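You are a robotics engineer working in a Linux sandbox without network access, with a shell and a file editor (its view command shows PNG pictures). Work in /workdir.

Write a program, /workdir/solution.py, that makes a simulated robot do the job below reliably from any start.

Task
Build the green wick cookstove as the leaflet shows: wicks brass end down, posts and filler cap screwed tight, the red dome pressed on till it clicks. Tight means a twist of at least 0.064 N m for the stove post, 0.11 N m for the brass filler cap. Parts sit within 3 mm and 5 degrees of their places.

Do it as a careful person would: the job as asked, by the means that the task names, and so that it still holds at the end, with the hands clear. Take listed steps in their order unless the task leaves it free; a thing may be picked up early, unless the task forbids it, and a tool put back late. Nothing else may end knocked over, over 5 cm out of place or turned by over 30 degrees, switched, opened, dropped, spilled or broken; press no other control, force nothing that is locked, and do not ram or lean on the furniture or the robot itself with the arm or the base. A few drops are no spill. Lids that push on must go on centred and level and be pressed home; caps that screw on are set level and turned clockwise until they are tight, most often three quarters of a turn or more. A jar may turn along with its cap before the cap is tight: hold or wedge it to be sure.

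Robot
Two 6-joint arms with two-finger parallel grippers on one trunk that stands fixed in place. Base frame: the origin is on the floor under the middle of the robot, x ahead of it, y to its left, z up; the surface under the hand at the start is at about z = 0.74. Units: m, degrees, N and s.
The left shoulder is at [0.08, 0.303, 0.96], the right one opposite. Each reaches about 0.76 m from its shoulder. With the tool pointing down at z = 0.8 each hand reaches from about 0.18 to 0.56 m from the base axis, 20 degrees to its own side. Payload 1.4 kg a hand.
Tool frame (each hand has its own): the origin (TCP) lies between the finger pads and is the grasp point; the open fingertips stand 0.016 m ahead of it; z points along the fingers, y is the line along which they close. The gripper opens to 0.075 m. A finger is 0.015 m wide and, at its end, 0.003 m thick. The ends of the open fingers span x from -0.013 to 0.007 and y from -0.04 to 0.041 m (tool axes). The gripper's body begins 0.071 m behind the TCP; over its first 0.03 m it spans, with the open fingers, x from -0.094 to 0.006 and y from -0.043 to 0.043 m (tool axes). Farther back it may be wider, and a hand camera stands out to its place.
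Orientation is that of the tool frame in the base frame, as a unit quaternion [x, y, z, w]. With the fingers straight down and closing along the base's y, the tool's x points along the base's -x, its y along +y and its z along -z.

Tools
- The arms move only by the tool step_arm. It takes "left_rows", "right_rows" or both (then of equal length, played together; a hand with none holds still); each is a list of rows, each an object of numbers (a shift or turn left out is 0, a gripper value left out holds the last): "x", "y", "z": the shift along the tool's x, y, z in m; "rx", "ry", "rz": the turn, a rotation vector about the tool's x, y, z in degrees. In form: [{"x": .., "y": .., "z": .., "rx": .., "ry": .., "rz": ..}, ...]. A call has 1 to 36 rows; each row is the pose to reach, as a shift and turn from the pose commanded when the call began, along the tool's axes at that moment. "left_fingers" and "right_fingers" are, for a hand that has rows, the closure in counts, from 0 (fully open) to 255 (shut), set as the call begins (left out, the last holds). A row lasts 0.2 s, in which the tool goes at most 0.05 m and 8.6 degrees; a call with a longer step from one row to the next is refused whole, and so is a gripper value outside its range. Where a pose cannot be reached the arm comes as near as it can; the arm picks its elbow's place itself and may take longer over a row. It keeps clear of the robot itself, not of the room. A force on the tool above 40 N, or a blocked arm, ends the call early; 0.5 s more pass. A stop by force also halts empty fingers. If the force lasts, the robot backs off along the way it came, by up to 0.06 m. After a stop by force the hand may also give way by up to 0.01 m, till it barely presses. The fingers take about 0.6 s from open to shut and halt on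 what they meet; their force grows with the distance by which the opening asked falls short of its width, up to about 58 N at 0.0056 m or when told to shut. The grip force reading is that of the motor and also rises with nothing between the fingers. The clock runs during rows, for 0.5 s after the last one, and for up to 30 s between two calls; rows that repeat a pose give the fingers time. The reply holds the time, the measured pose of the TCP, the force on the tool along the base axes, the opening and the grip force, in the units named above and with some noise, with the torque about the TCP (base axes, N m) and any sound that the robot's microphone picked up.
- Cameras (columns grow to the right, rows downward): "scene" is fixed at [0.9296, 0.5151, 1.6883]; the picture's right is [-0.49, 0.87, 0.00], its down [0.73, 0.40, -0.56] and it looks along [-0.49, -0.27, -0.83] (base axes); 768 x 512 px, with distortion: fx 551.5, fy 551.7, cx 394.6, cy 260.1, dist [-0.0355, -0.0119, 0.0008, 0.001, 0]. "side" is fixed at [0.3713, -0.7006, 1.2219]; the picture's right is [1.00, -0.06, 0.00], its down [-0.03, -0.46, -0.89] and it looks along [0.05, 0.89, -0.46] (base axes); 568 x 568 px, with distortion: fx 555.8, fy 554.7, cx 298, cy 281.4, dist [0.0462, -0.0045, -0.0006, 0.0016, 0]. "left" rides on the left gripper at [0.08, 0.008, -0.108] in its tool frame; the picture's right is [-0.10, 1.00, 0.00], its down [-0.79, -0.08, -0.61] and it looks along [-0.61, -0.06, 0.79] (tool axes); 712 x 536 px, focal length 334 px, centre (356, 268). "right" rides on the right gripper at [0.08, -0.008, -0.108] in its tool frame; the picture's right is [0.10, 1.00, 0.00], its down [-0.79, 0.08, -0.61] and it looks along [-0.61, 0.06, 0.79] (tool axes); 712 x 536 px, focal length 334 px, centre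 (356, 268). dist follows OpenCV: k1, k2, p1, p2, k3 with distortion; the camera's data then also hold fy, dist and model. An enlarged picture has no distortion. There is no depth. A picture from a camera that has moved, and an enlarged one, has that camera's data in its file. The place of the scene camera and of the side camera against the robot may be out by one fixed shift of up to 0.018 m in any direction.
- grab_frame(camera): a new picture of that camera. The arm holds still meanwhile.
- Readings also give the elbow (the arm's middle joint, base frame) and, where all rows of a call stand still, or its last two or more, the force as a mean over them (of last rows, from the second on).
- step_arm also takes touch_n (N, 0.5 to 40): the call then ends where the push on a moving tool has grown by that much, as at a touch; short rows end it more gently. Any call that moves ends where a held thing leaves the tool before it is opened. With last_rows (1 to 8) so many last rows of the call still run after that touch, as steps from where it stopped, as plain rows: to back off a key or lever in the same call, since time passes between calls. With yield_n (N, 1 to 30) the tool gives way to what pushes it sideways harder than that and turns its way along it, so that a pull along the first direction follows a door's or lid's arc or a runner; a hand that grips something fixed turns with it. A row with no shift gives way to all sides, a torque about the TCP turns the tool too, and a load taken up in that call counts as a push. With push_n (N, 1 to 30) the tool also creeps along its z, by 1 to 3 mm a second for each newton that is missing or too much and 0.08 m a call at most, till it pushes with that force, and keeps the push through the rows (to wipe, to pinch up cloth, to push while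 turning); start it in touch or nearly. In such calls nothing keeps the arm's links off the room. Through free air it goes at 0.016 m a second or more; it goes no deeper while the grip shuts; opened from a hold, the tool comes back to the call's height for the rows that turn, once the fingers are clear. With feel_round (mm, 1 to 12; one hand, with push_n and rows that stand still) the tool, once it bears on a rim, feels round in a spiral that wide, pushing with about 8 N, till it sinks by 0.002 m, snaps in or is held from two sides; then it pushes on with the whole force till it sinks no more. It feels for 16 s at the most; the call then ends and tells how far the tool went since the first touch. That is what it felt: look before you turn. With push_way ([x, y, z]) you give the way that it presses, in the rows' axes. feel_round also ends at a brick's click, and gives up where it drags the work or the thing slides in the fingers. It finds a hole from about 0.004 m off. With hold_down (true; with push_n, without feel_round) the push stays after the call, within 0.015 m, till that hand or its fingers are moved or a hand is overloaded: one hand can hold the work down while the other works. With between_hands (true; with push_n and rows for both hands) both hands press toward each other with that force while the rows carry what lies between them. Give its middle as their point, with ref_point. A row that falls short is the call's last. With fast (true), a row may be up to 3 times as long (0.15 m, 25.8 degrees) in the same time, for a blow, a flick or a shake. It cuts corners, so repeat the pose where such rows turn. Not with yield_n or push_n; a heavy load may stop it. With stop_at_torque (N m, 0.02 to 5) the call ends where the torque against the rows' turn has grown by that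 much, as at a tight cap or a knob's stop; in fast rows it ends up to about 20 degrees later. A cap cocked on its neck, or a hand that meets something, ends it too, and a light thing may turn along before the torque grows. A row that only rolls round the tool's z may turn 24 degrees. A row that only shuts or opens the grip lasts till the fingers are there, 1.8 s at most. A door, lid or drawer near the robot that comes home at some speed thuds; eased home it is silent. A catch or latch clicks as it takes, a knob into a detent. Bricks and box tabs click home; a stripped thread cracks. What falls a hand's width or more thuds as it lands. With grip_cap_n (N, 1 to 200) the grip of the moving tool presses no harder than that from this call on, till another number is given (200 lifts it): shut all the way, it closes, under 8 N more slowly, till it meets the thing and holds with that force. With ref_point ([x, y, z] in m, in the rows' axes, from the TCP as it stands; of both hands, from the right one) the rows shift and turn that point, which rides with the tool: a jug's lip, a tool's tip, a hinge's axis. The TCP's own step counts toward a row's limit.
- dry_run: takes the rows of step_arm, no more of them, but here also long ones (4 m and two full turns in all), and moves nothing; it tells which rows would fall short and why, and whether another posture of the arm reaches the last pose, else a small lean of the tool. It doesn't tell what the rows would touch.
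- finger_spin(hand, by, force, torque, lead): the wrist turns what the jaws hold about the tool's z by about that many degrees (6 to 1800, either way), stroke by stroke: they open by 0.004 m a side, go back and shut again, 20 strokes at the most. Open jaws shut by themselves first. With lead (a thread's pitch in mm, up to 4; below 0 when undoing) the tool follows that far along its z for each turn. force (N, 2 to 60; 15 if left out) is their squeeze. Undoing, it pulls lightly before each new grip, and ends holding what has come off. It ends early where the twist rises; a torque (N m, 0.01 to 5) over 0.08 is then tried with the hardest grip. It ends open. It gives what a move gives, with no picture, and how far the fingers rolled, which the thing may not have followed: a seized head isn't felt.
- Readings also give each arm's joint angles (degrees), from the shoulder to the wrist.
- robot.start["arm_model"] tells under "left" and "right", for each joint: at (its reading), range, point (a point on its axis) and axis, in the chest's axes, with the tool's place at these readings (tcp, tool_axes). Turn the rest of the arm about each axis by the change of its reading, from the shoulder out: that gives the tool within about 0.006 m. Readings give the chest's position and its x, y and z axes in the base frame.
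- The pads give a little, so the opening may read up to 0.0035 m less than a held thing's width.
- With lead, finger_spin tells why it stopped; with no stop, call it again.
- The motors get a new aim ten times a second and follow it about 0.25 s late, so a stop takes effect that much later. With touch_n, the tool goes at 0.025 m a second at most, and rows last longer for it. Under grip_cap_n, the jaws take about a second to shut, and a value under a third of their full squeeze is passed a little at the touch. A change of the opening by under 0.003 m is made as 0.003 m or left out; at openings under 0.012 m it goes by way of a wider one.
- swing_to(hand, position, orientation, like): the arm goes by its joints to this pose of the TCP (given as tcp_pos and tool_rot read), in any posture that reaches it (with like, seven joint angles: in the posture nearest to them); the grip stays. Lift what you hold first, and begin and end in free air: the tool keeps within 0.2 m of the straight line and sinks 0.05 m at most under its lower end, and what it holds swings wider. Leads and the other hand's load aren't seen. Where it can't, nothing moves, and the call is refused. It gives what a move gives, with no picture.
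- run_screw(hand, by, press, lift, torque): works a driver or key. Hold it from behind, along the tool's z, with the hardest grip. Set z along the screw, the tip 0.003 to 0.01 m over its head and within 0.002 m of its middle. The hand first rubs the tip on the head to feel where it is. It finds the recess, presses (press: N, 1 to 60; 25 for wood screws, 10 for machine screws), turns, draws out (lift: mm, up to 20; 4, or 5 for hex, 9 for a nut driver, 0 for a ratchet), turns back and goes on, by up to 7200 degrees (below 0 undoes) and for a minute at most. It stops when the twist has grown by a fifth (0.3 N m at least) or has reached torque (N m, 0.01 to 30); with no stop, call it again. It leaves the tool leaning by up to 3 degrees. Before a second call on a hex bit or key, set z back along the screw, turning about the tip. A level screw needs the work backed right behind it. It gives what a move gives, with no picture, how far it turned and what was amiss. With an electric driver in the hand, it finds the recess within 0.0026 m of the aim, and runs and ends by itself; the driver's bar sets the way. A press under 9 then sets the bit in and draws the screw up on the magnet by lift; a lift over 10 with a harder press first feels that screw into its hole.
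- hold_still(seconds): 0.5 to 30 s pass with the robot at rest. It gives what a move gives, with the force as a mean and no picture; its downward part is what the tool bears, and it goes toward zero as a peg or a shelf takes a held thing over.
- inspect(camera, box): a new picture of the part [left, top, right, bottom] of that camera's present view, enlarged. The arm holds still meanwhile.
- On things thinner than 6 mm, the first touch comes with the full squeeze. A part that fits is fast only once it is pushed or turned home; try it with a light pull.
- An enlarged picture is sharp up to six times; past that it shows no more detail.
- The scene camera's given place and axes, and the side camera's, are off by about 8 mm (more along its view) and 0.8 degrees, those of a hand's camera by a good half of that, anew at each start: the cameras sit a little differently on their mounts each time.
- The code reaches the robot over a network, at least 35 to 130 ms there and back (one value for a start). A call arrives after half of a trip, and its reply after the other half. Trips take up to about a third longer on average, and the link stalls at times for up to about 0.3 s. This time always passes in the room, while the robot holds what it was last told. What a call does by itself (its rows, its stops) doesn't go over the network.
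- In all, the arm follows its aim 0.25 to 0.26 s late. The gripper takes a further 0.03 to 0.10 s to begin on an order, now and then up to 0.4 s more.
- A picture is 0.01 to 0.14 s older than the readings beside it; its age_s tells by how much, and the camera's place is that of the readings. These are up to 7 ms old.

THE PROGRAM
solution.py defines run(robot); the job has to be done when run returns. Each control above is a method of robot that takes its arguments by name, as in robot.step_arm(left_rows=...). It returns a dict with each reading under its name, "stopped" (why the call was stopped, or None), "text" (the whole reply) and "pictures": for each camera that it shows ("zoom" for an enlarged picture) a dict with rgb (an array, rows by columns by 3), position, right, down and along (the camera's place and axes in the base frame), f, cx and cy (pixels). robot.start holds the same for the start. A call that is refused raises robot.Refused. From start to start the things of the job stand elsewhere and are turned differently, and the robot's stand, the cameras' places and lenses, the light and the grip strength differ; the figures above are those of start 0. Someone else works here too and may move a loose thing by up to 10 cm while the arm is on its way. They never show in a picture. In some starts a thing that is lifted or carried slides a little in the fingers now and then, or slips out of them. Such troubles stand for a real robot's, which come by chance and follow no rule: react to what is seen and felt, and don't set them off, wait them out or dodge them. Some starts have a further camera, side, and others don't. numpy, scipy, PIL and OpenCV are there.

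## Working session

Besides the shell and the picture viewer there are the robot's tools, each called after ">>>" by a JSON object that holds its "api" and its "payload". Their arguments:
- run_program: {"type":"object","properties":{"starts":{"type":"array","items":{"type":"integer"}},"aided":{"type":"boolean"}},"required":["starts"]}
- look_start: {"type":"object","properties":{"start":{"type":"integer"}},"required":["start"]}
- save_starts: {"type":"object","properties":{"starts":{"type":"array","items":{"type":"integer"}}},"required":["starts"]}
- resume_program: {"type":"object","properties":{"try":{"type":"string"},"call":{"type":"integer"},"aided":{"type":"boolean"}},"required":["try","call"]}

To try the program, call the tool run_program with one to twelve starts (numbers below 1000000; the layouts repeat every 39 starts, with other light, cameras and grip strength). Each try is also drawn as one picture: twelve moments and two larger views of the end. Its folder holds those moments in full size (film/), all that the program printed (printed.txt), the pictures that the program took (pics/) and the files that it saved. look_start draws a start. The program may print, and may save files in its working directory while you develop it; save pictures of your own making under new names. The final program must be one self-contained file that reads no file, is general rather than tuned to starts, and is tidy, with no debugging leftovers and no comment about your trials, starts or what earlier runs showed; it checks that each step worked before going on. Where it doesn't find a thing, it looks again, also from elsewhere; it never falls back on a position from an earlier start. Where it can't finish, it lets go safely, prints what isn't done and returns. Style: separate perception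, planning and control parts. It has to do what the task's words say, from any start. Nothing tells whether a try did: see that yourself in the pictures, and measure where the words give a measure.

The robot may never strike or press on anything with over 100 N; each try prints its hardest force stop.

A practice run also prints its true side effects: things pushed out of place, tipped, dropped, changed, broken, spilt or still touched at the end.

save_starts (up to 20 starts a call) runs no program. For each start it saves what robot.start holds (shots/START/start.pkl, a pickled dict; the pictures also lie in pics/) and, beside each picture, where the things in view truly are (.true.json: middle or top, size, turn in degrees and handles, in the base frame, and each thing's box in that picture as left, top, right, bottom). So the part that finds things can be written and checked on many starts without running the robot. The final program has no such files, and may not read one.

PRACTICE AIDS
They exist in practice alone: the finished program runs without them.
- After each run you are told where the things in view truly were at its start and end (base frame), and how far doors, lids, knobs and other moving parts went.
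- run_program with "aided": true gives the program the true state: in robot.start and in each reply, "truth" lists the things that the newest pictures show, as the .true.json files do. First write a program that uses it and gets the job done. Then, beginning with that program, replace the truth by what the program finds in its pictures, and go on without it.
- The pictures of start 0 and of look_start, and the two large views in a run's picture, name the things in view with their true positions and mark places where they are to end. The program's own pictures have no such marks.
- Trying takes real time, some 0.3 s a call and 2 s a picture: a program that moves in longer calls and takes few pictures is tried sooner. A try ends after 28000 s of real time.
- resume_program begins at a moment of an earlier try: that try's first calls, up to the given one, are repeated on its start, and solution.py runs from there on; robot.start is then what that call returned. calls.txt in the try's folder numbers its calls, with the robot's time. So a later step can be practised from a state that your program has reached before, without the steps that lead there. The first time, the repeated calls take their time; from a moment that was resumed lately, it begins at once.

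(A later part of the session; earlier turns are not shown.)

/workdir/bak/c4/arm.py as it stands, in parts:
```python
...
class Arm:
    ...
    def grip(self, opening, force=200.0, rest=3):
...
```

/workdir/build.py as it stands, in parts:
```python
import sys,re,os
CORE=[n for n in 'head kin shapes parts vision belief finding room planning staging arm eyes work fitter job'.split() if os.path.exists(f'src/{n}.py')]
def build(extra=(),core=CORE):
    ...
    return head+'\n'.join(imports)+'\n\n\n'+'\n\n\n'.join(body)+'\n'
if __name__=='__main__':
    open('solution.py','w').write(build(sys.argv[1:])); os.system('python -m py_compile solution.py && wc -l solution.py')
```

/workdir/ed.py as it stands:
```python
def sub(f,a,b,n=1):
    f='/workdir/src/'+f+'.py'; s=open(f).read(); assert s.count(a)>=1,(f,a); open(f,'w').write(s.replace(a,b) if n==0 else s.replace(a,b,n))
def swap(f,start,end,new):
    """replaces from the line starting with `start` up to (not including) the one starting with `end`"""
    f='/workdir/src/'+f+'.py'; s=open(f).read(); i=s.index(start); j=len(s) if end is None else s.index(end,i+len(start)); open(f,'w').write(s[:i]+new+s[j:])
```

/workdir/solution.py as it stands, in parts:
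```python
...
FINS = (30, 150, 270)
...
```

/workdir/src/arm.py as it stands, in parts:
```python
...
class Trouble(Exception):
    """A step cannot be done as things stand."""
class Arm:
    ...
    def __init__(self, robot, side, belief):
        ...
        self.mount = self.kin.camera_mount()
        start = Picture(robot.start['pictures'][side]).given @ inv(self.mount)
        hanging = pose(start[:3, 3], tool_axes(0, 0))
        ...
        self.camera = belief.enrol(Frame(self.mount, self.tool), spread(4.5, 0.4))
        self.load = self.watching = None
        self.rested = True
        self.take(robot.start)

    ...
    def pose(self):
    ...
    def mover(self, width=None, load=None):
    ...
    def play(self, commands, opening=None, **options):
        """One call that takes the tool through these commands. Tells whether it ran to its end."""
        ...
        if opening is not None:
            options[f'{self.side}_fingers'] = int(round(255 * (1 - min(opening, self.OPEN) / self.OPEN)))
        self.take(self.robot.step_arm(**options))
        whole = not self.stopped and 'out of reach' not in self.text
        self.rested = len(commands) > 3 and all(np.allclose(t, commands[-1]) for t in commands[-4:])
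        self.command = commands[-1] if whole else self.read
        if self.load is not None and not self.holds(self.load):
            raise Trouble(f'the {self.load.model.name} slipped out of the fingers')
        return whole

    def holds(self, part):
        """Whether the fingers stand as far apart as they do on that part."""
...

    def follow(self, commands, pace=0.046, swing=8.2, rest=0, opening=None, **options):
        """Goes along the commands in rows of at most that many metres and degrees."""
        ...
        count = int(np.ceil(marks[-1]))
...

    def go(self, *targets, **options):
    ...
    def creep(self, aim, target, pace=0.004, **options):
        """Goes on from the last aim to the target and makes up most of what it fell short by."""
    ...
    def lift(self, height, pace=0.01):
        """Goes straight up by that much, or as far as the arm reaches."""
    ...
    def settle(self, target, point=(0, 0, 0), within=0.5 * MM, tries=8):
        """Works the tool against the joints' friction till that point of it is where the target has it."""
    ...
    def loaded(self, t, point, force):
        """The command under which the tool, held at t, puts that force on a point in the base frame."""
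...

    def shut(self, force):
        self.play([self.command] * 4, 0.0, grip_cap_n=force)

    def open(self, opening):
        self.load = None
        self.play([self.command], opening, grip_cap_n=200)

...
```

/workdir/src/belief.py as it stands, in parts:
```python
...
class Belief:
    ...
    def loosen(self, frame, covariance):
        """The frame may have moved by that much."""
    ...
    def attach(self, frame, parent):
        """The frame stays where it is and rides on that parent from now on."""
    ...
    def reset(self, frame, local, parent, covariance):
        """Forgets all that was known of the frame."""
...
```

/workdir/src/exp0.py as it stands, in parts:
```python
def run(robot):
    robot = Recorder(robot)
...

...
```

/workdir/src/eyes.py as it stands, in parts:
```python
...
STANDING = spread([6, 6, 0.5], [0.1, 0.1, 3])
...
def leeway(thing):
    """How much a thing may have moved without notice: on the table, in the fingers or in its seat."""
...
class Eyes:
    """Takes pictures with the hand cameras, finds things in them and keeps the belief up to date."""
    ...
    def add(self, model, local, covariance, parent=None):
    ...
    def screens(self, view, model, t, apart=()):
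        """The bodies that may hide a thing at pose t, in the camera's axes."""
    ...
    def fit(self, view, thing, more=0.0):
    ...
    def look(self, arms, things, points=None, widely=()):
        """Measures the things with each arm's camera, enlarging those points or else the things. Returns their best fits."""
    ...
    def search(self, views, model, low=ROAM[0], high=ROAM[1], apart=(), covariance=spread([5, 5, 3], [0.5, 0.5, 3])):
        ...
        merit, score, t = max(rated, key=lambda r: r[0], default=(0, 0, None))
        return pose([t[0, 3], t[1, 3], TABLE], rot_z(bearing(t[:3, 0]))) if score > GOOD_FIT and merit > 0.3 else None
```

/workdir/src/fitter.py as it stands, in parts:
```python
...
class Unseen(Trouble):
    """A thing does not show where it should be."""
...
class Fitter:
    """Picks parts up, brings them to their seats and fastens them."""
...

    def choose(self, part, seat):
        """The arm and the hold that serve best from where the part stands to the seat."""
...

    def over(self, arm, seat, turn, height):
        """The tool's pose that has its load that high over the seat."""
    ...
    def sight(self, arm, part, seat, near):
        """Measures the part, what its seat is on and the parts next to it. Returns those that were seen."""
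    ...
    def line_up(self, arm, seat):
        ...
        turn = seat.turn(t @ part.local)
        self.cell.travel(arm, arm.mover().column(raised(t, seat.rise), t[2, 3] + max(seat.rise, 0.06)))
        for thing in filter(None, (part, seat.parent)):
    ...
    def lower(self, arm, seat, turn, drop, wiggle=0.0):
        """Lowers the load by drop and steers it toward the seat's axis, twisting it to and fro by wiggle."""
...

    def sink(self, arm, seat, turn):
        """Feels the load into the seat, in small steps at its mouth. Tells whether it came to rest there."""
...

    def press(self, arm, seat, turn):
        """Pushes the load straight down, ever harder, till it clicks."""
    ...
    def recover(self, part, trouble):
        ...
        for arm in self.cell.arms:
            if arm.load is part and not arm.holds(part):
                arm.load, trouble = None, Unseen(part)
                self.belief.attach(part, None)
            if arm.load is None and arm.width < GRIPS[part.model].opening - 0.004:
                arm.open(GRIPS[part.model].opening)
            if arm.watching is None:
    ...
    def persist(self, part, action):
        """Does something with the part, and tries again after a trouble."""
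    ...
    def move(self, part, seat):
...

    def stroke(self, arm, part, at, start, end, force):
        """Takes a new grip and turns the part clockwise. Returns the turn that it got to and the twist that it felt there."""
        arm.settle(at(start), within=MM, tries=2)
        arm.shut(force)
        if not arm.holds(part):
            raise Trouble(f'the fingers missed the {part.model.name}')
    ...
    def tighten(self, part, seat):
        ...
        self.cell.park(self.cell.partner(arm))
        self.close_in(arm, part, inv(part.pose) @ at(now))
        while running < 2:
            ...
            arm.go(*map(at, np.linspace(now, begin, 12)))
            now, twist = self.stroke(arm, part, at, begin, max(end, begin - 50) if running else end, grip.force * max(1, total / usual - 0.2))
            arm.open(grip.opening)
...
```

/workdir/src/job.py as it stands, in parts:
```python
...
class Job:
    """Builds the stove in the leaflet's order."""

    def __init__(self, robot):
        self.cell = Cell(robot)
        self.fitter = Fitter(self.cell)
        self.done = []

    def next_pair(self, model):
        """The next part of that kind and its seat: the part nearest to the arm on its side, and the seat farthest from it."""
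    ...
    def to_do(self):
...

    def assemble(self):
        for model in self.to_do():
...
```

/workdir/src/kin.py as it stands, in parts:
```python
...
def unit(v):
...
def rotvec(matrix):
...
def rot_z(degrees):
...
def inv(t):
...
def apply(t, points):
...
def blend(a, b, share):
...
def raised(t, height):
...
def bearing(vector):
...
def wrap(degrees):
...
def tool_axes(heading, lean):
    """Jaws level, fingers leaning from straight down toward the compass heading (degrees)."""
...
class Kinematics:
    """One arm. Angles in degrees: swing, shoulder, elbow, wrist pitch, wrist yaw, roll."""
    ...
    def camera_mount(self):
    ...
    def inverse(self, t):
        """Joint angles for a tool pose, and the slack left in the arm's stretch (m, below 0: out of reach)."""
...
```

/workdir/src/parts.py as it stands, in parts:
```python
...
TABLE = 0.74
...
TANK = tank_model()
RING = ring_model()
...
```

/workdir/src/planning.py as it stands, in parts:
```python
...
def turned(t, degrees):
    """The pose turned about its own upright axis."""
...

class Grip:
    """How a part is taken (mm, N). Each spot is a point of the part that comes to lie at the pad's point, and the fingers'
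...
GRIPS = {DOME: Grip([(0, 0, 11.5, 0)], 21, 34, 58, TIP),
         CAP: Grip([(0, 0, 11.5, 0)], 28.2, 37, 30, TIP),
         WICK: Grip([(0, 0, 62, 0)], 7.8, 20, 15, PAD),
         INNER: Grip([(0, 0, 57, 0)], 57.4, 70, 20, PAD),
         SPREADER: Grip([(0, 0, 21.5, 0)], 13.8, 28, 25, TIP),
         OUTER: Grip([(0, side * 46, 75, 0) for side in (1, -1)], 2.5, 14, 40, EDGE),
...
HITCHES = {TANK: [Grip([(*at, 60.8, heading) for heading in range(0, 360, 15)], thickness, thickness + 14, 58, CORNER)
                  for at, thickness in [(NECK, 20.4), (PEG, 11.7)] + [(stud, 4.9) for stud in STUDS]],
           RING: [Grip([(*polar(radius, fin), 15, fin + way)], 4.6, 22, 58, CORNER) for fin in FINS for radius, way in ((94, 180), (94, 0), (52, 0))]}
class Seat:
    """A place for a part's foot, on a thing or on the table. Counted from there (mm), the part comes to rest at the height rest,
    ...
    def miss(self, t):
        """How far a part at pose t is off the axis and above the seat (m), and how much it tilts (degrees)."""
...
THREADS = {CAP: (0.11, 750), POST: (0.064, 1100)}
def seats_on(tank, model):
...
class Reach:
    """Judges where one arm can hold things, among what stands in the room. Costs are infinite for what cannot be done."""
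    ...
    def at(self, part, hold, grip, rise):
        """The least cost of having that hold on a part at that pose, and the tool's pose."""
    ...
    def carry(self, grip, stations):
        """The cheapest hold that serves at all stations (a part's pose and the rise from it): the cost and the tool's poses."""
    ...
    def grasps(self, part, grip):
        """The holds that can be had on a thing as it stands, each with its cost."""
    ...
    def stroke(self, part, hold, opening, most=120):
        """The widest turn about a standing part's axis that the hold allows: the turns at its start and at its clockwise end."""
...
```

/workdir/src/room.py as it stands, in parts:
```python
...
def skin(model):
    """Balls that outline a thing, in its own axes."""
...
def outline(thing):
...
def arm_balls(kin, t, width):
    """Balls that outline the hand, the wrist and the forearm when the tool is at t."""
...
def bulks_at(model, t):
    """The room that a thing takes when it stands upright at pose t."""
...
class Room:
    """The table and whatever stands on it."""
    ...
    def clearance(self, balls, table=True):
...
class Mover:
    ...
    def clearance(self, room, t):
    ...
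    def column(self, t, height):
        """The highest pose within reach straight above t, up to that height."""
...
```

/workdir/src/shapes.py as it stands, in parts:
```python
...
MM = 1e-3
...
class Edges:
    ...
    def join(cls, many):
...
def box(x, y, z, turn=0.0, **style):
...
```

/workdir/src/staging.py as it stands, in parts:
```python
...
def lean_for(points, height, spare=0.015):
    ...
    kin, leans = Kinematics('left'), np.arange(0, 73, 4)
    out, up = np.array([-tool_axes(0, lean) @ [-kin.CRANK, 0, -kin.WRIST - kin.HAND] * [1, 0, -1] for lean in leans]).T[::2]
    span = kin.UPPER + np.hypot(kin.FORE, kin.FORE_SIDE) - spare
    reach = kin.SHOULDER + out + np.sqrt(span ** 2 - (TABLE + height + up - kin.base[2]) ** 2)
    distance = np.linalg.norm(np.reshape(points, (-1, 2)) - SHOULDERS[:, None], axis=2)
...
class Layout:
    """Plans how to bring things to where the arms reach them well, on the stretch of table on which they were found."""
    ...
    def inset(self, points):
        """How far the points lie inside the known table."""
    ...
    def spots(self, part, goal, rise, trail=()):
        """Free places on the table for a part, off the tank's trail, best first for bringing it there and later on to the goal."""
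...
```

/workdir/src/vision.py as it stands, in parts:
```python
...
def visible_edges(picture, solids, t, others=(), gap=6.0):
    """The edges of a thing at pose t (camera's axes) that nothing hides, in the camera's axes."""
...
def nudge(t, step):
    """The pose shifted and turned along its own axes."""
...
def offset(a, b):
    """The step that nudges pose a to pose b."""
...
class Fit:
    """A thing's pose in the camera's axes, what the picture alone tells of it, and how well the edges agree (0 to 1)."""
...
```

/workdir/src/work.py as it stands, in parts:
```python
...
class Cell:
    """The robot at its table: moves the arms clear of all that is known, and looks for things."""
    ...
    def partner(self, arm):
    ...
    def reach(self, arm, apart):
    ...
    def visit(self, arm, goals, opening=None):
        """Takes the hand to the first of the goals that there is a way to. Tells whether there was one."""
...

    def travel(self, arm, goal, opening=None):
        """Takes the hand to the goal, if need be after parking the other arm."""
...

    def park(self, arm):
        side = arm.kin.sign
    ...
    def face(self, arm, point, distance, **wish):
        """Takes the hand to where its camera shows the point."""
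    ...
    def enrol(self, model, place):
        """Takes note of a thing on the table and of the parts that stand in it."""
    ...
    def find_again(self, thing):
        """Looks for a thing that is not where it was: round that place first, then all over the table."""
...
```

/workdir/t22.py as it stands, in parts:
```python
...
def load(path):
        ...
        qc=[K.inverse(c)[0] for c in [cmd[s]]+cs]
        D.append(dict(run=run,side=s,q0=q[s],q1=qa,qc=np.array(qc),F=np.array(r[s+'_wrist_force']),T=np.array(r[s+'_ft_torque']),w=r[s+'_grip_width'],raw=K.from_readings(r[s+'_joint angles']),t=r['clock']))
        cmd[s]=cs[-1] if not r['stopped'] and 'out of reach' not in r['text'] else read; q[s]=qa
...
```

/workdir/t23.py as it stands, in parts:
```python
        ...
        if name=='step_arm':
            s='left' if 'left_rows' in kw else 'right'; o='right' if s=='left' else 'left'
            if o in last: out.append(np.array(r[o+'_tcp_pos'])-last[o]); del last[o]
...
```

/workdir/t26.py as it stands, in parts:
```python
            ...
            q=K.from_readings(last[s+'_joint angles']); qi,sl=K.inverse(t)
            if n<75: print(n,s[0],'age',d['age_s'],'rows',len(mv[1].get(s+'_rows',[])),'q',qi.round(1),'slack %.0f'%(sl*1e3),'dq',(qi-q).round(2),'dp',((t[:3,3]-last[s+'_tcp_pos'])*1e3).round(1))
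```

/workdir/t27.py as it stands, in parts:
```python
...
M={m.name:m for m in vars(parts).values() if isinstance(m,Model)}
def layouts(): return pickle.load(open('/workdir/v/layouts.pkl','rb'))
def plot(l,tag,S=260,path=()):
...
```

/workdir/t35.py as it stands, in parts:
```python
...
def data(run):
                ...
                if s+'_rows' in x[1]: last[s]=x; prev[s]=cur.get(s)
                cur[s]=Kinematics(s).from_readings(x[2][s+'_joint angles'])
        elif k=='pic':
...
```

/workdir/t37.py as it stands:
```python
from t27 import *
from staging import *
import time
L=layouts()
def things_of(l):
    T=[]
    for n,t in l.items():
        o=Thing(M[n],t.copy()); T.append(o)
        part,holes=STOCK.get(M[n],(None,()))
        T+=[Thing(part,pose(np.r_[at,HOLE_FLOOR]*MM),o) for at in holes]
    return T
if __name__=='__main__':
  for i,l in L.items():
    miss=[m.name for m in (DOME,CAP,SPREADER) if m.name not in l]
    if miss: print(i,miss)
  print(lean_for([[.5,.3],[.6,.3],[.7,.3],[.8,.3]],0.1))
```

```bash
cd /workdir && python - <<'E'
from ed import *
sub('staging',"""    out, up = np.array([-tool_axes(0, lean) @ [-kin.CRANK, 0, -kin.WRIST - kin.HAND] * [1, 0, -1] for lean in leans]).T[::2]
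""","""    out, _, down = np.array([tool_axes(0, lean) @ [kin.CRANK, 0, kin.WRIST + kin.HAND] for lean in leans]).T
""")
sub('staging',"(TABLE + height + up - kin.base[2])","(TABLE + height - down - kin.base[2])")
# arm
sub('arm',"self.load = self.watching = None\n","self.load = self.grip = self.watching = None\n")
sub('arm',"if self.load is not None and not self.holds(self.load):","if self.load is not None and not self.holds():")
swap('arm',"    def holds(self, part):","    def follow(",'''    def holds(self):
        """Whether the fingers stand as far apart as they should in their grip."""
        return max(self.grip.thickness / 2, self.grip.thickness - 0.005) < self.width < self.grip.thickness + 0.0035

''')
swap('arm',"    def shut(self, force):","    def open(",'''    def shut(self, grip, harder=1.0):
        """Takes that grip. Tells whether the fingers met what they should."""
        self.grip = grip
        self.play([self.command] * 4, 0.0, grip_cap_n=grip.force * harder)
        return self.holds()

''')
sub('arm',"        self.load = None\n        self.play([self.command], opening","        self.load = self.grip = None\n        self.play([self.command], opening")
# fitter
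swap('fitter',"    def choose(self, part, seat):","    def over(self",'''    def plan(self, part, seat):
        """The cost, the arm and the hold that serve best from where the part stands to the seat."""
        stations = [(part.pose, part.seat.rise if part.seat else 0.03), (seat.pose, seat.rise)]
        (cost, poses), arm = min(((self.cell.reach(arm, [part]).carry(GRIPS[part.model], stations), arm) for arm in self.cell.arms),
                                 key=lambda option: option[0][0])
        if cost < np.inf: debug('PLAN', part.model.name, arm.side, round(cost, 2), [(round(np.degrees(np.arccos(-t[2, 2]))), round(bearing(t[:3, 1]) - 90)) for t in poses])
        return cost, arm, inv(part.pose) @ poses[0] if cost < np.inf else None

    def close_in(self, arm, part, grip, hold):
        """Brings the open fingers round the part, which is measured on the way."""
        above = 0.025 if part.model is TANK else part.model.height - hold[2, 3] + 0.019
        base, expected = part.parent or part, part.pose
        things = [part] if base is part else [base, part]
        hover = lambda height: arm.mover().column(part.pose @ hold, (part.pose @ hold)[2, 3] + height)
        out, down = np.hypot(*hold[:2, 2]), -hold[2, 2]
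        back = np.clip(((hold[2, 3] + above + 0.035) * out - 0.055) / down, 0, 0.1)
        lookouts = [raised((part.pose @ hold), above + 0.035) @ pose(-share * back * np.array([-down, 0, out])) for share in (1, 0.5)]
        self.cell.travel(arm, lookouts + [hover(above + 0.035)], max(grip.opening, 0.05))
        self.belief.loosen(base, leeway(base))
        fits = self.eyes.look([arm], things, widely=[base])
        if not fits[base].good and (fits[base].count > 40 or not fits[part].good):
            raise Unseen(base)
        if np.linalg.norm((part.pose - expected)[:3, 3]) > 0.015:
            raise Trouble(f'the {part.model.name} has moved')
        aim = hover(above)
        arm.creep(arm.pose, aim, 0.012 + back / 5, opening=grip.opening, rest=1)
        if not self.eyes.look([arm], [part])[part].good:
            raise Unseen(base if fits[part].good else part)
        target = part.pose @ hold
        for goal in (hover(above - 0.003), blend(hover(above), target, 0.5), target):
            arm.creep(aim, goal, 0.008)
            aim = goal
            if arm.pose[2, 3] > goal[2, 3] + 0.006:
                raise Trouble(f'the fingers do not get round the {part.model.name}')
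        arm.settle(target, within=0.8 * MM, tries=4)
        debug('arm', 'at grip', arm, target)

    def seize(self, arm, part, grip, hold):
        self.close_in(arm, part, grip, hold)
        if not arm.shut(grip):
            raise Trouble(f'the fingers missed the {part.model.name}')
        debug('arm', 'gripped', arm, part.pose @ hold)
        self.belief.attach(part, arm.tool)
        arm.load = part

    def pick(self, part, seat):
        """Takes the part out of where it stands, in a way that suits the seat. Returns the arm."""
        _, arm, hold = self.plan(part, seat)
        if hold is None:
            raise Trouble(f'no arm can take the {part.model.name} to its place')
        self.seize(arm, part, GRIPS[part.model], hold)
        arm.lift(part.seat.rise if part.seat else 0.03, 0.008)
        self.belief.loosen(part, leeway(part))
        self.eyes.look([arm], [part], widely=[part])
        debug('held', offset(inv(hold), part.local) * U)
        return arm

    def tow(self, thing, tow):
        """Pulls a standing thing over the table, lets go of it and finds it anew."""
        arm = next(arm for arm in self.cell.arms if arm.side == tow.side)
        self.seize(arm, thing, tow.grip, tow.hold)
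        path = [thing.pose @ inv(tow.poses[0]) @ t @ tow.hold for t in tow.poses[1:]]
        drag = unit(path[-1][:3, 3] - arm.pose[:3, 3]) * (5.0 if thing.model is TANK else 1.5)
        arm.follow([arm.loaded(t, t[:3, 3], drag) for t in path], pace=0.01, swing=4)
        debug('arm', 'towed', arm, path[-1])
        arm.go(arm.pose, rest=1)
        self.belief.reset(thing, standing(thing.pose), None, STANDING)
        arm.open(tow.grip.opening)
        arm.lift(0.05)
        self.cell.find_again(thing)
        debug('TOWED', offset(tow.poses[-1], thing.pose) * U, thing.pose[:2, 3], round(bearing(thing.pose[:3, 0])))

''')
sub('fitter',"self.cell.travel(arm, arm.mover().column(raised(t, seat.rise), t[2, 3] + max(seat.rise, 0.06)))","self.cell.travel(arm, [arm.mover().column(t, t[2, 3] + max(seat.rise, 0.06) + 0.001)])")
swap('fitter',"    def sink(self","    def press(",'''    def sink(self, arm, seat, turn, free):
        """Feels the load into the seat, in small steps at its mouth. Free is the upward force that the arm reads when it meets
        nothing. Tells whether the load came to rest in the seat."""
        part, stalls, waits = arm.load, 0, 0
        for _ in range(30):
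            aside, height, _ = seat.miss(part.pose)
            push = arm.force[2] - free
            if height < seat.rest + (2.2 if push > 2.5 else -2.0) * MM:
                return True
            if push > 2.5:
                stalls += 1
                if stalls > 5:
                    break
                if stalls % 3 == 1:
                    self.belief.loosen(part, leeway(part) / 9)
                    self.sight(arm, part, seat, near=True)
                    if seat.miss(part.pose)[1] < seat.rest + 2.2 * MM:
                        return True
                self.lower(arm, seat, turn, (0.4 if push < 4.5 else 0) * MM, min(12.0, np.degrees(2 * MM / part.model.radius)))
            elif height < seat.depth - 2.5 * MM:
                self.lower(arm, seat, turn, np.clip(height - seat.rest + MM, 1.5 * MM, 0.016))
            else:
                astray = aside > seat.play + 0.6 * MM and 0 < height - seat.depth < 3 * MM and waits < 2
                waits += astray
                self.lower(arm, seat, turn, (0.5 if astray else 2.4) * MM)
        return part.model in THREADS and seat.miss(part.pose)[1] < (seat.depth + seat.rest) / 2

    def insert(self, arm, seat, turn):
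        """Brings the load from over the seat to rest in it."""
        part, near = arm.load, seat.depth + 0.007
        for _ in range(3):
            forces = []
            for height in np.r_[np.arange(near + 0.005, seat.miss(part.pose)[1] - 0.004, 0.03)[::-1], near]:
                self.lower(arm, seat, turn, max(MM, seat.miss(part.pose)[1] - height))
                forces.append(arm.force[2])
            self.belief.loosen(part, leeway(part) / 9)
            if part not in self.sight(arm, part, seat, near=True):
                raise Unseen(part)
            if self.sink(arm, seat, turn, max(forces[-2:])):
                return
            if part.model in THREADS:
                self.lower(arm, seat, turn + 30, 0)
            arm.lift(near + 0.012 - seat.miss(part.pose)[1], 0.005)
            for thing in filter(None, (part, seat.parent)):
                self.belief.loosen(thing, leeway(thing))
            self.sight(arm, part, seat, near=False)
        raise Trouble(f'the {part.model.name} does not go into its place')

''')
sub('fitter',"if arm.load is part and not arm.holds(part):","if arm.load is part and not arm.holds():")
sub('fitter',"""            if arm.load is None and arm.width < GRIPS[part.model].opening - 0.004:
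                arm.open(GRIPS[part.model].opening)""","""            if arm.load is None and arm.grip is not None:
                arm.open(arm.grip.opening)""")
sub('fitter',"def stroke(self, arm, part, at, start, end, force):","def stroke(self, arm, part, at, start, end, harder):")
sub('fitter',"""        arm.shut(force)
        if not arm.holds(part):""","""        if not arm.shut(GRIPS[part.model], harder):""")
sub('fitter',"self.close_in(arm, part, inv(part.pose) @ at(now))","self.close_in(arm, part, grip, inv(part.pose) @ at(now))")
sub('fitter',"grip.force * max(1, total / usual - 0.2))","max(1, total / usual - 0.2))")
swap('work',"    def travel(self","    def park(",'''    def travel(self, arm, goals, opening=None):
        """Takes the hand to one of the goals, if need be after parking the other arm."""
        if not (self.visit(arm, goals, opening) or self.park(self.partner(arm)) and self.visit(arm, goals, opening)):
            debug('travel', arm, goals[-1], None, self)
            raise Trouble(f'there is no way for the {arm.side} arm')

''')
sub('planning','''class Grip:''','''def standing(t):
    """The pose set upright on the table."""
    return pose([t[0, 3], t[1, 3], TABLE], rot_z(bearing(t[:3, 0])))


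class Grip:''')
sub('eyes',"return pose([t[0, 3], t[1, 3], TABLE], rot_z(bearing(t[:3, 0]))) if score","return standing(t) if score")
swap('job',"    def assemble(self):","def run(robot)",'''    def stage(self, part, seat, trail=()):
        """Sets a part down on a free spot of the table, off the tank's trail, from where it can be taken to its seat."""
        for spot in self.layout.spots(part, seat.pose, seat.rise, trail)[:24:2]:
            if self.fitter.plan(part, spot)[0] < np.inf:
                debug('STAGE', part.model.name, spot.pose[:2, 3])
                return self.fitter.move(part, spot)
        raise Trouble(f'there is no room for the {part.model.name}')

    def draw_near(self, thing):
        """Tows the thing once, if that helps, or first clears a small part out of its way. Tells whether there was anything to do."""
        tow = self.layout.tow(thing, lambda apart: {arm.side: self.cell.reach(arm, apart) for arm in self.cell.arms})
        if tow is not None and tow.swept:
            part = tow.swept[0]
            self.stage(part, Seat(None, tow.poses[-1] @ seats_on(thing, part.model)[0].local), tow.poses)
        elif tow is not None:
            debug('TOW', thing.model.name, tow.side, np.round(tow.grip.spots[0][:2]), round(np.degrees(np.arccos(-tow.hold[2, 2]))), [(t[:2, 3], round(bearing(t[:3, 0]))) for t in (tow.poses[0], tow.poses[-1])])
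            self.fitter.tow(thing, tow)
        return tow is not None

    def arrange(self):
        """Brings the tank to where the arms work well on it."""
        tank = self.cell.tank
        for _ in range(10):
            if not self.fitter.persist(tank, lambda: self.draw_near(tank)):
                break

    def fetch(self, part, seat):
        """Brings a part nearer if no arm can take it to its seat in one go."""
        for _ in range(3):
            if self.fitter.plan(part, seat)[0] < self.AWKWARD:
                break
            if not (part.model is RING and self.fitter.persist(part, lambda: self.draw_near(part))):
                if self.fitter.plan(part, seat)[0] < np.inf:
                    break
                self.stage(part, seat)

    def assemble(self):
        for model in self.to_do():
            debug('checkpoint', model.name, self)
            part, seat = self.next_pair(model)
            self.fetch(part, seat)
            self.fitter.fit(part, seat)
            self.done.append(part)
            debug('truth', model.name)

    def run(self):
        try:
            self.cell.survey()
            self.layout = Layout(self.cell.eyes.things)
            debug('checkpoint', 'arrange', self)
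            self.arrange()
            self.assemble()
        except Trouble as trouble:
            print(f'Stopped because {trouble}. Not done:', ', '.join(model.name for model in self.to_do()))
        for arm in self.cell.arms:
            self.cell.park(arm)


''')
sub('job','''order."""

''','''order."""
    AWKWARD = 3.0

''')
sub('job',"self.done = []","self.layout, self.done = None, []")
E
python - <<'E'
import sys; sys.path.insert(0,'/workdir')
from t27 import *
L=layouts(); rng=np.random.default_rng(0)
import shutil; shutil.copy('/workdir/v/layouts.pkl','/workdir/v/layouts_raw.pkl')
for i,l in L.items():
    for n in ('red dome','filler cap'):
        big={k:p for k,p in l.items() if k not in ('red dome','filler cap')}
        mx=min(apply(p,skin(M[k])[:,:3])[:,0].min() for k,p in big.items())
        if n not in l or l[n][0,3]<mx-0.01 or l[n][1,3]<l['post block'][1,3]-0.08:
            R=Room(bulks_at(M[k],p) for k,p in l.items() if k!=n)
            while 1:
                p=pose([mx+rng.uniform(.02,.1),l['tank'][1,3]+rng.uniform(-.18,0),TABLE])
                if R.clearance(np.array([[*p[:2,3],TABLE+.005,.012]]),False)>.02: break
            print(i,n,'re-placed'); l[n]=p
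pickle.dump(L,open('/workdir/v/layouts.pkl','wb'))
E
cat > mock.py <<'E'
# offline kinematic mock: python mock.py START... (perfect perception; prints plans, troubles, collisions)
import sys,os,time,pickle,importlib.util,numpy as np
from build import build
src=build(); S=type(sys)('sol'); sys.modules['sol']=S
OUT=[]; VERB='-v' in sys.argv
def debug(tag,*a):
    if tag in('PLAN','TWIST','TROUBLE','TOW','STAGE','TOWED') or (tag=='travel' and a[2] is None):
        OUT.append((tag,)+a)
        if VERB: print(tag,*(a if tag!='travel' else (a[0].side,a[0].pose[:3,3],a[1][:3,3])),flush=True)
S.debug=debug; S.U=np.r_[[1e3]*3,[57.3]*3]
open('/tmp/mock_%d.py'%os.getpid(),'w').write(src)
exec(compile(src,'/tmp/mock_%d.py'%os.getpid(),'exec'),S.__dict__)
from sol import *
np.set_printoptions(precision=3,suppress=True,linewidth=200)
M={m.name:m for m in vars(S).values() if isinstance(m,Model)}
L=pickle.load(open('/workdir/v/layouts.pkl','rb'))
class Robot:
    def __init__(s):
        s.K={k:Kinematics(k) for k in('left','right')}; s.cmd={'left':pose([.3,.34,1.03],tool_axes(0,0)),'right':pose([.274,-.0075,.98],tool_axes(0,0))}
        s.w={k:.075 for k in s.K}; s.now=dict(s.cmd); s.fz=0; s.tz=0; s.job=None; s.seat=None; s.turned={}; s.rows=s.calls=s.pics=0; s.worst=[]
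        s.start=s.reply(); s.start['pictures']={k:s.pic(k) for k in s.K}
    def pic(s,k,box=None):
        t=s.now[k]@s.K[k].camera_mount(); f,cx,cy=334,356,268
        if box is not None: z=712/(box[2]-box[0]); f,cx,cy=f*z,(cx-box[0])*z,(cy-box[1])*z
        return dict(rgb=np.zeros((536,712,3),np.uint8),f=f,cx=cx,cy=cy,position=t[:3,3],right=t[:3,0],down=t[:3,1],along=t[:3,2])
    def reply(s,text='',stopped=None):
        r=dict(text=text,stopped=stopped)
        for k,K in s.K.items():
            q=K.inverse(s.now[k])[0]
            r.update({k+'_tcp_pos':s.now[k][:3,3],k+'_joint angles':[-K.sign*q[0],q[1],0,q[2],q[3],90+K.sign*q[4],K.sign*q[5]],k+'_grip_width':s.w[k],k+'_wrist_force':[0,0,s.fz],k+'_ft_torque':[0,0,s.tz]})
        return r
    def grab_frame(s,camera): s.pics+=1; return dict(pictures={camera:s.pic(camera)})
    def inspect(s,camera,box): s.pics+=1; return dict(pictures={'zoom':s.pic(camera,box)})
    def step_arm(s,**o):
        k='left' if 'left_rows' in o else 'right'; K=s.K[k]; cell=s.job.cell; A=next(a for a in cell.arms if a.side==k); s.calls+=1; s.rows+=len(o[k+'_rows'])+2.5
        if k+'_fingers' in o: s.w[k]=A.grip.thickness if o[k+'_fingers']==255 else .075*(1-o[k+'_fingers']/255)
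        c0=last=s.cmd[k]; text=''; stopped=None; s.fz=s.tz=0
        gripped=[] if A.grip is None else [min(cell.eyes.things,key=lambda t:np.linalg.norm(outline(t)-s.now[k][:3,3],axis=1).min())]
        room=cell.room(gripped); B=cell.partner(A); bb=arm_balls(B.kin,s.now[B.side],s.w[B.side])[::3]
        assert 1<=len(o[k+'_rows'])<=36
        for w in o[k+'_rows']:
            t=nudge(c0,np.r_[[w['x'],w['y'],w['z']],np.radians([w['rx'],w['ry'],w['rz']])]); d=offset(last,t)
            assert np.linalg.norm(d[:3])<.05*(3 if o.get('fast') else 1) and np.degrees(np.linalg.norm(d[3:]))<8.6*(3 if o.get('fast') else 1),d
            q,sl=K.inverse(t)
            if sl<0 or np.any(q<K.LOW-2) or np.any(q>K.HIGH+2): text='out of reach'; OUT.append(('REACH',k,sl,q)); break
            last=t; ab=arm_balls(K,t,s.w[k]); c=room.clearance(ab)
            if c<-0.001: OUT.append(('HIT',k,round(c*1e3,1),t[:3,3]))
            c=(np.linalg.norm(ab[::3,None,:3]-bb[:,:3],axis=2)-ab[::3,3:]-bb[:,3]).min()
            if c<0.01: OUT.append(('ARMS',k,round(c*1e3,1)))
        s.cmd[k]=s.now[k]=last
        if A.load is not None and s.seat is not None:
            aside,h,_=s.seat.miss(last@A.load.local)
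            if aside<.004 and h<s.seat.rest: s.fz=(s.seat.rest-h)*1000; s.now[k]=raised(last,s.seat.rest-h); text='snap' if s.fz>10 else ''
        if A.load is None and A.grip is not None and gripped[0].model in THREADS:
            p=gripped[0]; s.turned[p]=s.turned.get(p,0)-np.degrees(rotvec(last[:3,:3]@c0[:3,:3].T)[2])
            if s.turned[p]>THREADS[p.model][1]: s.tz=.3; p.local[2,3]=p.seat.local[2,3]
        return s.reply(text,stopped)
def survey(cell):
    l=L[cell.robot.n]; cell.tank=cell.eyes.add(TANK,l['tank'].copy(),STANDING)
    for m in cell.LOOSE: cell.enrol(m,l[m.name].copy())
    cell.surveyed=True
    for a in cell.arms[::-1]: cell.park(a)
def observe(eyes,views,thing,widely=False):
    n=max(len(visible_edges(v.picture,thing.model.solids,inv(v.camera)@thing.pose,eyes.screens(v,thing.model,thing.pose,[thing]))) for v in views)
    return Fit(thing.pose,score=.8*(n>=15),count=n)
def hunt(cell,model,spots,apart=(),**o):
    for arm in sorted(cell.arms,key=lambda arm:(arm.load is not None,np.linalg.norm(spots[0]-arm.kin.base))):
        if cell.face(arm,spots[0],0.38,lean=20): break
    return standing(next(t for t in apart if t.model is model).pose)
place=Fitter.place
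def placing(f,arm,seat):
    f.cell.robot.seat=seat
    try: return place(f,arm,seat)
    finally: f.cell.robot.seat=None
Cell.survey=survey; Eyes.observe=observe; Cell.hunt=hunt; Fitter.place=placing
def start(i):
    r=Robot(); r.n=i; r.job=j=Job(r); OUT.clear(); return j
def report(i,j,t0):
    r=j.cell.robot; t=j.cell.tank.pose; s=[]
    plans={}
    for o in OUT:
        if o[0]=='PLAN': plans[o[1]]=max(plans.get(o[1],0),o[4][0][0]) if o[1] in('wick','post') else o[4][0][0]
    print('%2d'%i,'done',len(j.done),'tank %.0f %.0f %.0f in %.0f'%(t[0,3]*1e3,t[1,3]*1e3,bearing(t[:3,0]),j.layout.inset(t[None,:2,3])[0]*1e3),
      'tow',''.join(o[1][0]+str(o[4]) for o in OUT if o[0]=='TOW'),'stage',''.join(o[1].split()[-1][0] for o in OUT if o[0]=='STAGE'),
      'lean',' '.join('%s%d'%(k.split()[0][0] if 'sleeve' in k else k.split()[-1][:2],v) for k,v in plans.items()),
      'twist',' '.join('%d/%d'%(o[3],o[5]) for o in OUT if o[0]=='TWIST'),'calls %d pics %d %.0fs cpu %.0f'%(r.calls,r.pics,r.rows*.2,time.time()-t0),flush=True)
    bad=[o for o in OUT if o[0] in('TROUBLE','HIT','ARMS','REACH')]; seen={}
    for o in bad: seen.setdefault((o[0],str(o[1])),[]).append(o)
    for k,v in seen.items(): print('     ',len(v),'x',*min(v,key=lambda o:o[2] if len(o)>2 else 0),flush=True)
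if __name__=='__main__':
    for i in [int(a) for a in sys.argv[1:] if a[0]!='-']:
        t0=time.time(); j=start(i)
        if '-a' in sys.argv: j.assemble=lambda:0
        j.run(); report(i,j,t0)
E
OMP_NUM_THREADS=1 OPENBLAS_NUM_THREADS=1 timeout 550 python mock.py 0 -v 2>&1 | tail -60
```

```text
8 red dome re-placed
15 filler cap re-placed
17 red dome re-placed
24 red dome re-placed
25 red dome re-placed
29 red dome re-placed
38 red dome re-placed
38 filler cap re-placed
PLAN red dome right 0.62 [(16, 50), (16, 50)]
STAGE red dome [ 0.443 -0.127]
PLAN red dome right 0.62 [(16, 50), (16, 50)]
PLAN filler cap left 0.39 [(16, -40), (16, 0)]
STAGE filler cap [0.483 0.313]
PLAN filler cap left 0.39 [(16, -40), (16, 0)]
TOW tank right [  0. -92.] 23 [(array([0.509, 0.112]), -79), (array([0.426, 0.069]), -65)]
TOWED [  3.611 -15.048   0.      0.      0.      0.296] [0.413 0.059] -65
PLAN red dome left 0.76 [(24, -40), (24, -35)]
PLAN red dome left 0.76 [(24, -40), (24, -35)]
TROUBLE the red dome does not click
TROUBLE the red dome does not click
TROUBLE the red dome does not click
TROUBLE the red dome does not click
TROUBLE the red dome does not click
Stopped because the red dome does not click. Not done: red dome, filler cap, wick, wick, wick, wick, wick, wick, wick, wick, inner sleeve, flame spreader, outer sleeve, post, post, post, heat shield, pot ring
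 0 done 0 tank 413 59 -65 in 131 tow t23 stage dc lean do24 ca16 twist  calls 170 pics 47 213s cpu 12
      1 x HIT right -3.0 [0.332 0.022 0.81 ]
      216 x HIT left -28.0 [0.461 0.025 0.779]
      5 x TROUBLE the red dome does not click
```

```bash
cd /workdir && python - <<'E'
from ed import *
sub('fitter',"(5.0 if thing.model is TANK else 1.5)","(3.5 if thing.model is TANK else 1.0)")
s=open('mock.py').read()
s=s.replace("Cell.survey=survey;","Arm.loaded=lambda a,t,p,f:raised(t,f[2]/1e4)\nCell.survey=survey;").replace("text='snap' if s.fz>10 else ''","text='snap' if s.fz>4.2 else ''")
open('mock.py','w').write(s)
E
export OMP_NUM_THREADS=1 OPENBLAS_NUM_THREADS=1; (timeout 550 python mock.py 0 -v 2>&1 | tail -40 > /tmp/m0.txt) & timeout 550 python mock.py -a 1 2 6 7 8 10 14 16 18 20 21 22 31 34 2>&1; wait; cat /tmp/m0.txt
```

```text
 1 done 0 tank 420 -18 -100 in 138 tow t27 stage c lean ca16 twist  calls 34 pics 11 58s cpu 8
 2 done 0 tank 481 52 -80 in 98 tow t27 stage dc lean do16 ca16 twist  calls 52 pics 20 72s cpu 9
 6 done 0 tank 481 201 161 in 151 tow t27 stage sd lean sp20 do16 twist  calls 55 pics 20 78s cpu 8
 7 done 0 tank 473 111 -91 in 102 tow t23 stage sdc lean sp20 do16 ca20 twist  calls 71 pics 29 96s cpu 11
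 8 done 0 tank 514 149 -142 in 87 tow t31 stage sdc lean sp16 do20 ca20 twist  calls 73 pics 29 114s cpu 10
10 done 0 tank 427 97 -180 in 144 tow t19 stage c lean ca20 twist  calls 36 pics 11 51s cpu 8
14 done 0 tank 518 217 -173 in 94 tow t43t23 stage sd lean sp24 do16 twist  calls 67 pics 22 98s cpu 8
16 done 0 tank 533 149 -115 in 94 tow t23 stage sd lean sp20 do24 twist  calls 57 pics 20 84s cpu 7
Stopped because the filler cap slipped out of the fingers. Not done: red dome, filler cap, wick, wick, wick, wick, wick, wick, wick, wick, inner sleeve, flame spreader, outer sleeve, post, post, post, heat shield, pot ring
Traceback (most recent call last):
  File "/workdir/mock.py", line 95, in <module>
    j.run(); report(i,j,t0)
    ~~~~~^^
  File "/tmp/mock_5937.py", line 2078, in run
    self.cell.park(arm)
    ~~~~~~~~~~~~~~^^^^^
  File "/tmp/mock_5937.py", line 1610, in park
    return self.visit(arm, [pose([0.27, 0.56 * side, z], tool_axes(45 * side, 30)) for z in (1.06, 1.1)])
           ~~~~~~~~~~^^^^^^^^^^^^^^^^^^^^^^^^^^^^^^^^^^^^^^^^^^^^^^^^^^^^^^^^^^^^^^^^^^^^^^^^^^^^^^^^^^^^
  File "/tmp/mock_5937.py", line 1594, in visit
    if arm.go(*poses, opening=opening):
       ~~~~~~^^^^^^^^^^^^^^^^^^^^^^^^^
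  File "/tmp/mock_5937.py", line 1370, in go
    return self.follow([self.as_read(t) for t in targets], **options)
           ~~~~~~~~~~~^^^^^^^^^^^^^^^^^^^^^^^^^^^^^^^^^^^^^^^^^^^^^^^
  File "/tmp/mock_5937.py", line 1367, in follow
    return all(self.play(rows[k:k + 36], opening, **options) for k in range(0, len(rows), 36))
  File "/tmp/mock_5937.py", line 1367, in <genexpr>
    return all(self.play(rows[k:k + 36], opening, **options) for k in range(0, len(rows), 36))
               ~~~~~~~~~^^^^^^^^^^^^^^^^^^^^^^^^^^^^^^^^^^^^
  File "/tmp/mock_5937.py", line 1352, in play
    raise Trouble(f'the {self.load.model.name} slipped out of the fingers')
sol.Trouble: the filler cap slipped out of the fingers
PLAN red dome left 0.73 [(24, -50), (24, -35)]
PLAN filler cap left 1.72 [(24, 20), (24, -55)]
PLAN filler cap left 1.72 [(24, 20), (24, -55)]
TWIST filler cap left 29 0.02097341150176346 120.0
PLAN wick left 0.25 [(16, 5), (16, -35)]
PLAN wick left 0.25 [(16, 5), (16, -35)]
PLAN wick left 0.32 [(16, 15), (16, -25)]
PLAN wick left 0.32 [(16, 15), (16, -25)]
PLAN wick left 0.44 [(16, 15), (16, -45)]
PLAN wick left 0.44 [(16, 15), (16, -45)]
PLAN wick left 0.46 [(16, 25), (16, -25)]
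PLAN wick left 0.46 [(16, 25), (16, -25)]
PLAN wick left 0.4 [(16, 5), (16, -25)]
PLAN wick left 0.4 [(16, 5), (16, -25)]
PLAN wick left 0.3 [(16, 5), (16, -35)]
PLAN wick left 0.3 [(16, 5), (16, -35)]
PLAN wick left 0.34 [(20, 15), (20, -45)]
PLAN wick left 0.34 [(20, 15), (20, -45)]
PLAN wick left 0.29 [(16, 25), (16, -35)]
PLAN wick left 0.29 [(16, 25), (16, -35)]
PLAN inner sleeve left 0.07 [(16, 45), (16, -35)]
PLAN inner sleeve left 0.07 [(16, 45), (16, -35)]
PLAN flame spreader left 0.13 [(16, -25), (16, -35)]
PLAN flame spreader left 0.13 [(16, -25), (16, -35)]
PLAN outer sleeve left 0.59 [(24, 44), (24, -25)]
PLAN outer sleeve left 0.59 [(24, 44), (24, -25)]
PLAN post left 0.79 [(28, -65), (28, -25)]
PLAN post left 0.79 [(28, -65), (28, -25)]
TWIST post left 14 0.1 120.0
PLAN post left 0.23 [(20, -65), (20, -35)]
PLAN post left 0.23 [(20, -65), (20, -35)]
TWIST post left 14 0.1 120.0
PLAN post right 0.07 [(16, 35), (16, 35)]
PLAN post right 0.07 [(16, 35), (16, 35)]
TWIST post left 14 0.1 120.0
PLAN heat shield left 0.65 [(24, 23), (24, -25)]
PLAN heat shield left 0.65 [(24, 23), (24, -25)]
PLAN pot ring right 0.52 [(20, 1), (20, 25)]
PLAN pot ring right 0.52 [(20, 1), (20, 25)]
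 0 done 18 tank 426 69 -65 in 143 tow t23 stage dc lean do24 ca24 wi20 i16 sp16 o24 po28 sh24 ri20 twist 29/120 14/120 14/120 14/120 calls 673 pics 239 985s cpu 36
```

```bash
cd /workdir && export OMP_NUM_THREADS=1 OPENBLAS_NUM_THREADS=1; (timeout 550 python mock.py 18 -v -a 2>&1 | head -20 > /tmp/m0.txt;  timeout 550 python mock.py 31 -v 2>&1 | grep -v "PLAN wick" | uniq | head -50 >> /tmp/m0.txt) & timeout 550 python mock.py -a 20 21 22 34 15 23 19 3 2>&1; wait; cat /tmp/m0.txt
```

```text
20 done 0 tank 417 54 59 in 133 tow t23 stage sdc lean sp16 do16 ca16 twist  calls 71 pics 29 99s cpu 13
21 done 0 tank 518 138 -107 in 92 tow t23 stage s lean sp24 twist  calls 34 pics 11 55s cpu 6
22 done 0 tank 475 108 -145 in 95 tow t35 stage s lean sp16 twist  calls 35 pics 11 60s cpu 6
34 done 0 tank 482 229 -101 in 106 tow t19 stage s lean sp20 twist  calls 35 pics 11 54s cpu 6
15 done 0 tank 417 45 -176 in 140 tow t19 stage dc lean do16 ca16 twist  calls 51 pics 20 72s cpu 11
      12 x ARMS left -5.1
23 done 0 tank 424 46 -167 in 102 tow t23 stage sd lean sp16 do20 twist  calls 54 pics 20 84s cpu 11
19 done 0 tank 447 59 -157 in 113 tow t27 stage s lean sp16 twist  calls 36 pics 11 61s cpu 7
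 3 done 0 tank 446 38 -155 in 100 tow t27 stage dc lean do16 ca20 twist  calls 55 pics 20 94s cpu 11
PLAN flame spreader left 0.09 [(16, -23), (16, 20)]
STAGE flame spreader [0.472 0.455]
PLAN flame spreader left 0.09 [(16, -23), (16, 20)]
PLAN red dome right 0.57 [(24, 40), (24, 0)]
STAGE red dome [ 0.412 -0.285]
PLAN red dome right 0.57 [(24, 40), (24, 0)]
PLAN filler cap left 2.08 [(24, -40), (24, 60)]
STAGE filler cap [0.612 0.395]
PLAN filler cap left 2.08 [(24, -40), (24, 60)]
TROUBLE the filler cap is not where it should be
TROUBLE the filler cap is not where it should be
TROUBLE the filler cap is not where it should be
TROUBLE the filler cap is not where it should be
TROUBLE the filler cap is not where it should be
TROUBLE the filler cap is not where it should be
TOW tank left [80. 46.] 15 [(array([0.572, 0.093]), 84), (array([0.445, 0.07 ]), 148)]
TROUBLE the filler cap slipped out of the fingers
Stopped because the filler cap slipped out of the fingers. Not done: red dome, filler cap, wick, wick, wick, wick, wick, wick, wick, wick, inner sleeve, flame spreader, outer sleeve, post, post, post, heat shield, pot ring
Traceback (most recent call last):
  File "/workdir/mock.py", line 95, in <module>
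PLAN flame spreader left 0.12 [(16, -14), (16, 40)]
STAGE flame spreader [0.476 0.598]
PLAN flame spreader left 0.12 [(16, -14), (16, 40)]
TOW tank left [  0. -92.] 47 [(array([0.679, 0.152]), -11), (array([0.518, 0.156]), -84)]
TOWED [ 0. -0.  0.  0.  0. -0.] [0.518 0.156] -84
PLAN red dome right 2.54 [(40, 20), (40, 46)]
PLAN filler cap left 0.65 [(20, -40), (20, -4)]
TWIST filler cap left 29 0.02097341150176346 120.0
PLAN inner sleeve left 1.28 [(36, 16), (36, -14)]
PLAN flame spreader left 0.18 [(20, 40), (20, -14)]
PLAN outer sleeve left 8.59 [(68, 12), (68, -24)]
PLAN post left 6.76 [(60, -35), (60, -24)]
TWIST post left 34 0.1 100.0
PLAN post right 4.4 [(52, 15), (52, 46)]
TWIST post left 14 0.1 120.0
PLAN post right 0.84 [(32, 15), (32, 46)]
TWIST post left 14 0.1 120.0
PLAN heat shield left 1.85 [(36, -13), (36, -24)]
Stopped because there is no room for the pot ring. Not done: pot ring
31 done 17 tank 518 156 -84 in 82 tow t47 stage s lean sp20 do40 ca20 wi20 i36 o68 po60 sh36 twist 29/120 34/100 14/120 14/120 calls 649 pics 222 958s cpu 33
```

```bash
cd /workdir && cat > t38.py <<'E'
from t37 import *
for i in (7,21,31,34,14,16,22,2,13,8):
    l=L[i]; t=l['pot ring']; K=Kinematics('right')
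    print(i,'ring',(t[:2,3]*1e3).round(),'d %.0f'%(1e3*np.hypot(t[0,3]-.06,t[1,3]+.3)),'fin bearings vs toward shoulder',[round(wrap(bearing(t[:3,0])+f-bearing(K.base-t[:3,3]))) for f in FINS],'post block',(l['post block'][:2,3]*1e3).round())
    for side in('right','left'):
      R=Reach(Kinematics(side),np.zeros(6),Room([bulks_at(M[n],p) for n,p in l.items() if n in('pot ring','post block')]))
      for g in HITCHES[RING]:
        h=R.grasps(t,g)
        if h: print('    ',side,np.round(g.spots[0]),[(round(np.degrees(np.arccos(-x[2,2]))),round(c,1)) for c,x in h][::2])
E
python t38.py
```

```text
7 ring [ 705. -193.] d 654 fin bearings vs toward shoulder [176, -64, 56] post block [ 447. -168.]
21 ring [ 773. -151.] d 728 fin bearings vs toward shoulder [-155, -35, 85] post block [ 463. -147.]
     right [-81.  47.  15. 330.] [(51, np.float64(5.1))]
31 ring [ 745. -197.] d 693 fin bearings vs toward shoulder [-51, 69, -171] post block [ 506. -185.]
34 ring [749. -63.] d 729 fin bearings vs toward shoulder [-86, 34, 154] post block [411. -80.]
     right [-81.  47.  15. 330.] [(51, np.float64(4.9))]
14 ring [ 680. -126.] d 644 fin bearings vs toward shoulder [75, -165, -45] post block [458. -91.]
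     right [-45.  26.  15. 150.] [(51, np.float64(7.2))]
     right [ -0. -94.  15. 450.] [(31, np.float64(3.9)), (39, np.float64(3.1))]
16 ring [ 696. -186.] d 646 fin bearings vs toward shoulder [-48, 72, -168] post block [ 486. -215.]
     right [ 81.  47.  15. 210.] [(39, np.float64(3.6)), (47, np.float64(4.9))]
22 ring [ 705. -157.] d 661 fin bearings vs toward shoulder [-156, -36, 84] post block [ 461. -243.]
     right [-81.  47.  15. 330.] [(31, np.float64(1.8)), (39, np.float64(2.5)), (47, np.float64(4.0))]
2 ring [ 670. -257.] d 612 fin bearings vs toward shoulder [-91, 29, 149] post block [ 414. -146.]
     right [-81.  47.  15. 330.] [(15, np.float64(0.7)), (23, np.float64(0.7)), (31, np.float64(1.2)), (39, np.float64(2.2)), (47, np.float64(3.7))]
     right [ -0. -52.  15. 270.] [(47, np.float64(3.6))]
13 ring [ 690. -206.] d 637 fin bearings vs toward shoulder [-131, -11, 109] post block [ 418. -185.]
     right [-81.  47.  15. 330.] [(19, np.float64(0.2)), (27, np.float64(0.5)), (35, np.float64(1.2))]
8 ring [ 658. -131.] d 621 fin bearings vs toward shoulder [-76, 44, 164] post block [ 465. -126.]
     right [-81.  47.  15. 330.] [(23, np.float64(2.4)), (31, np.float64(2.0)), (39, np.float64(3.1)), (47, np.float64(4.6))]
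     right [ -0. -52.  15. 270.] [(47, np.float64(3.3))]
     left [ 81.  47.  15. 210.] [(43, np.float64(6.1)), (51, np.float64(4.2))]
```

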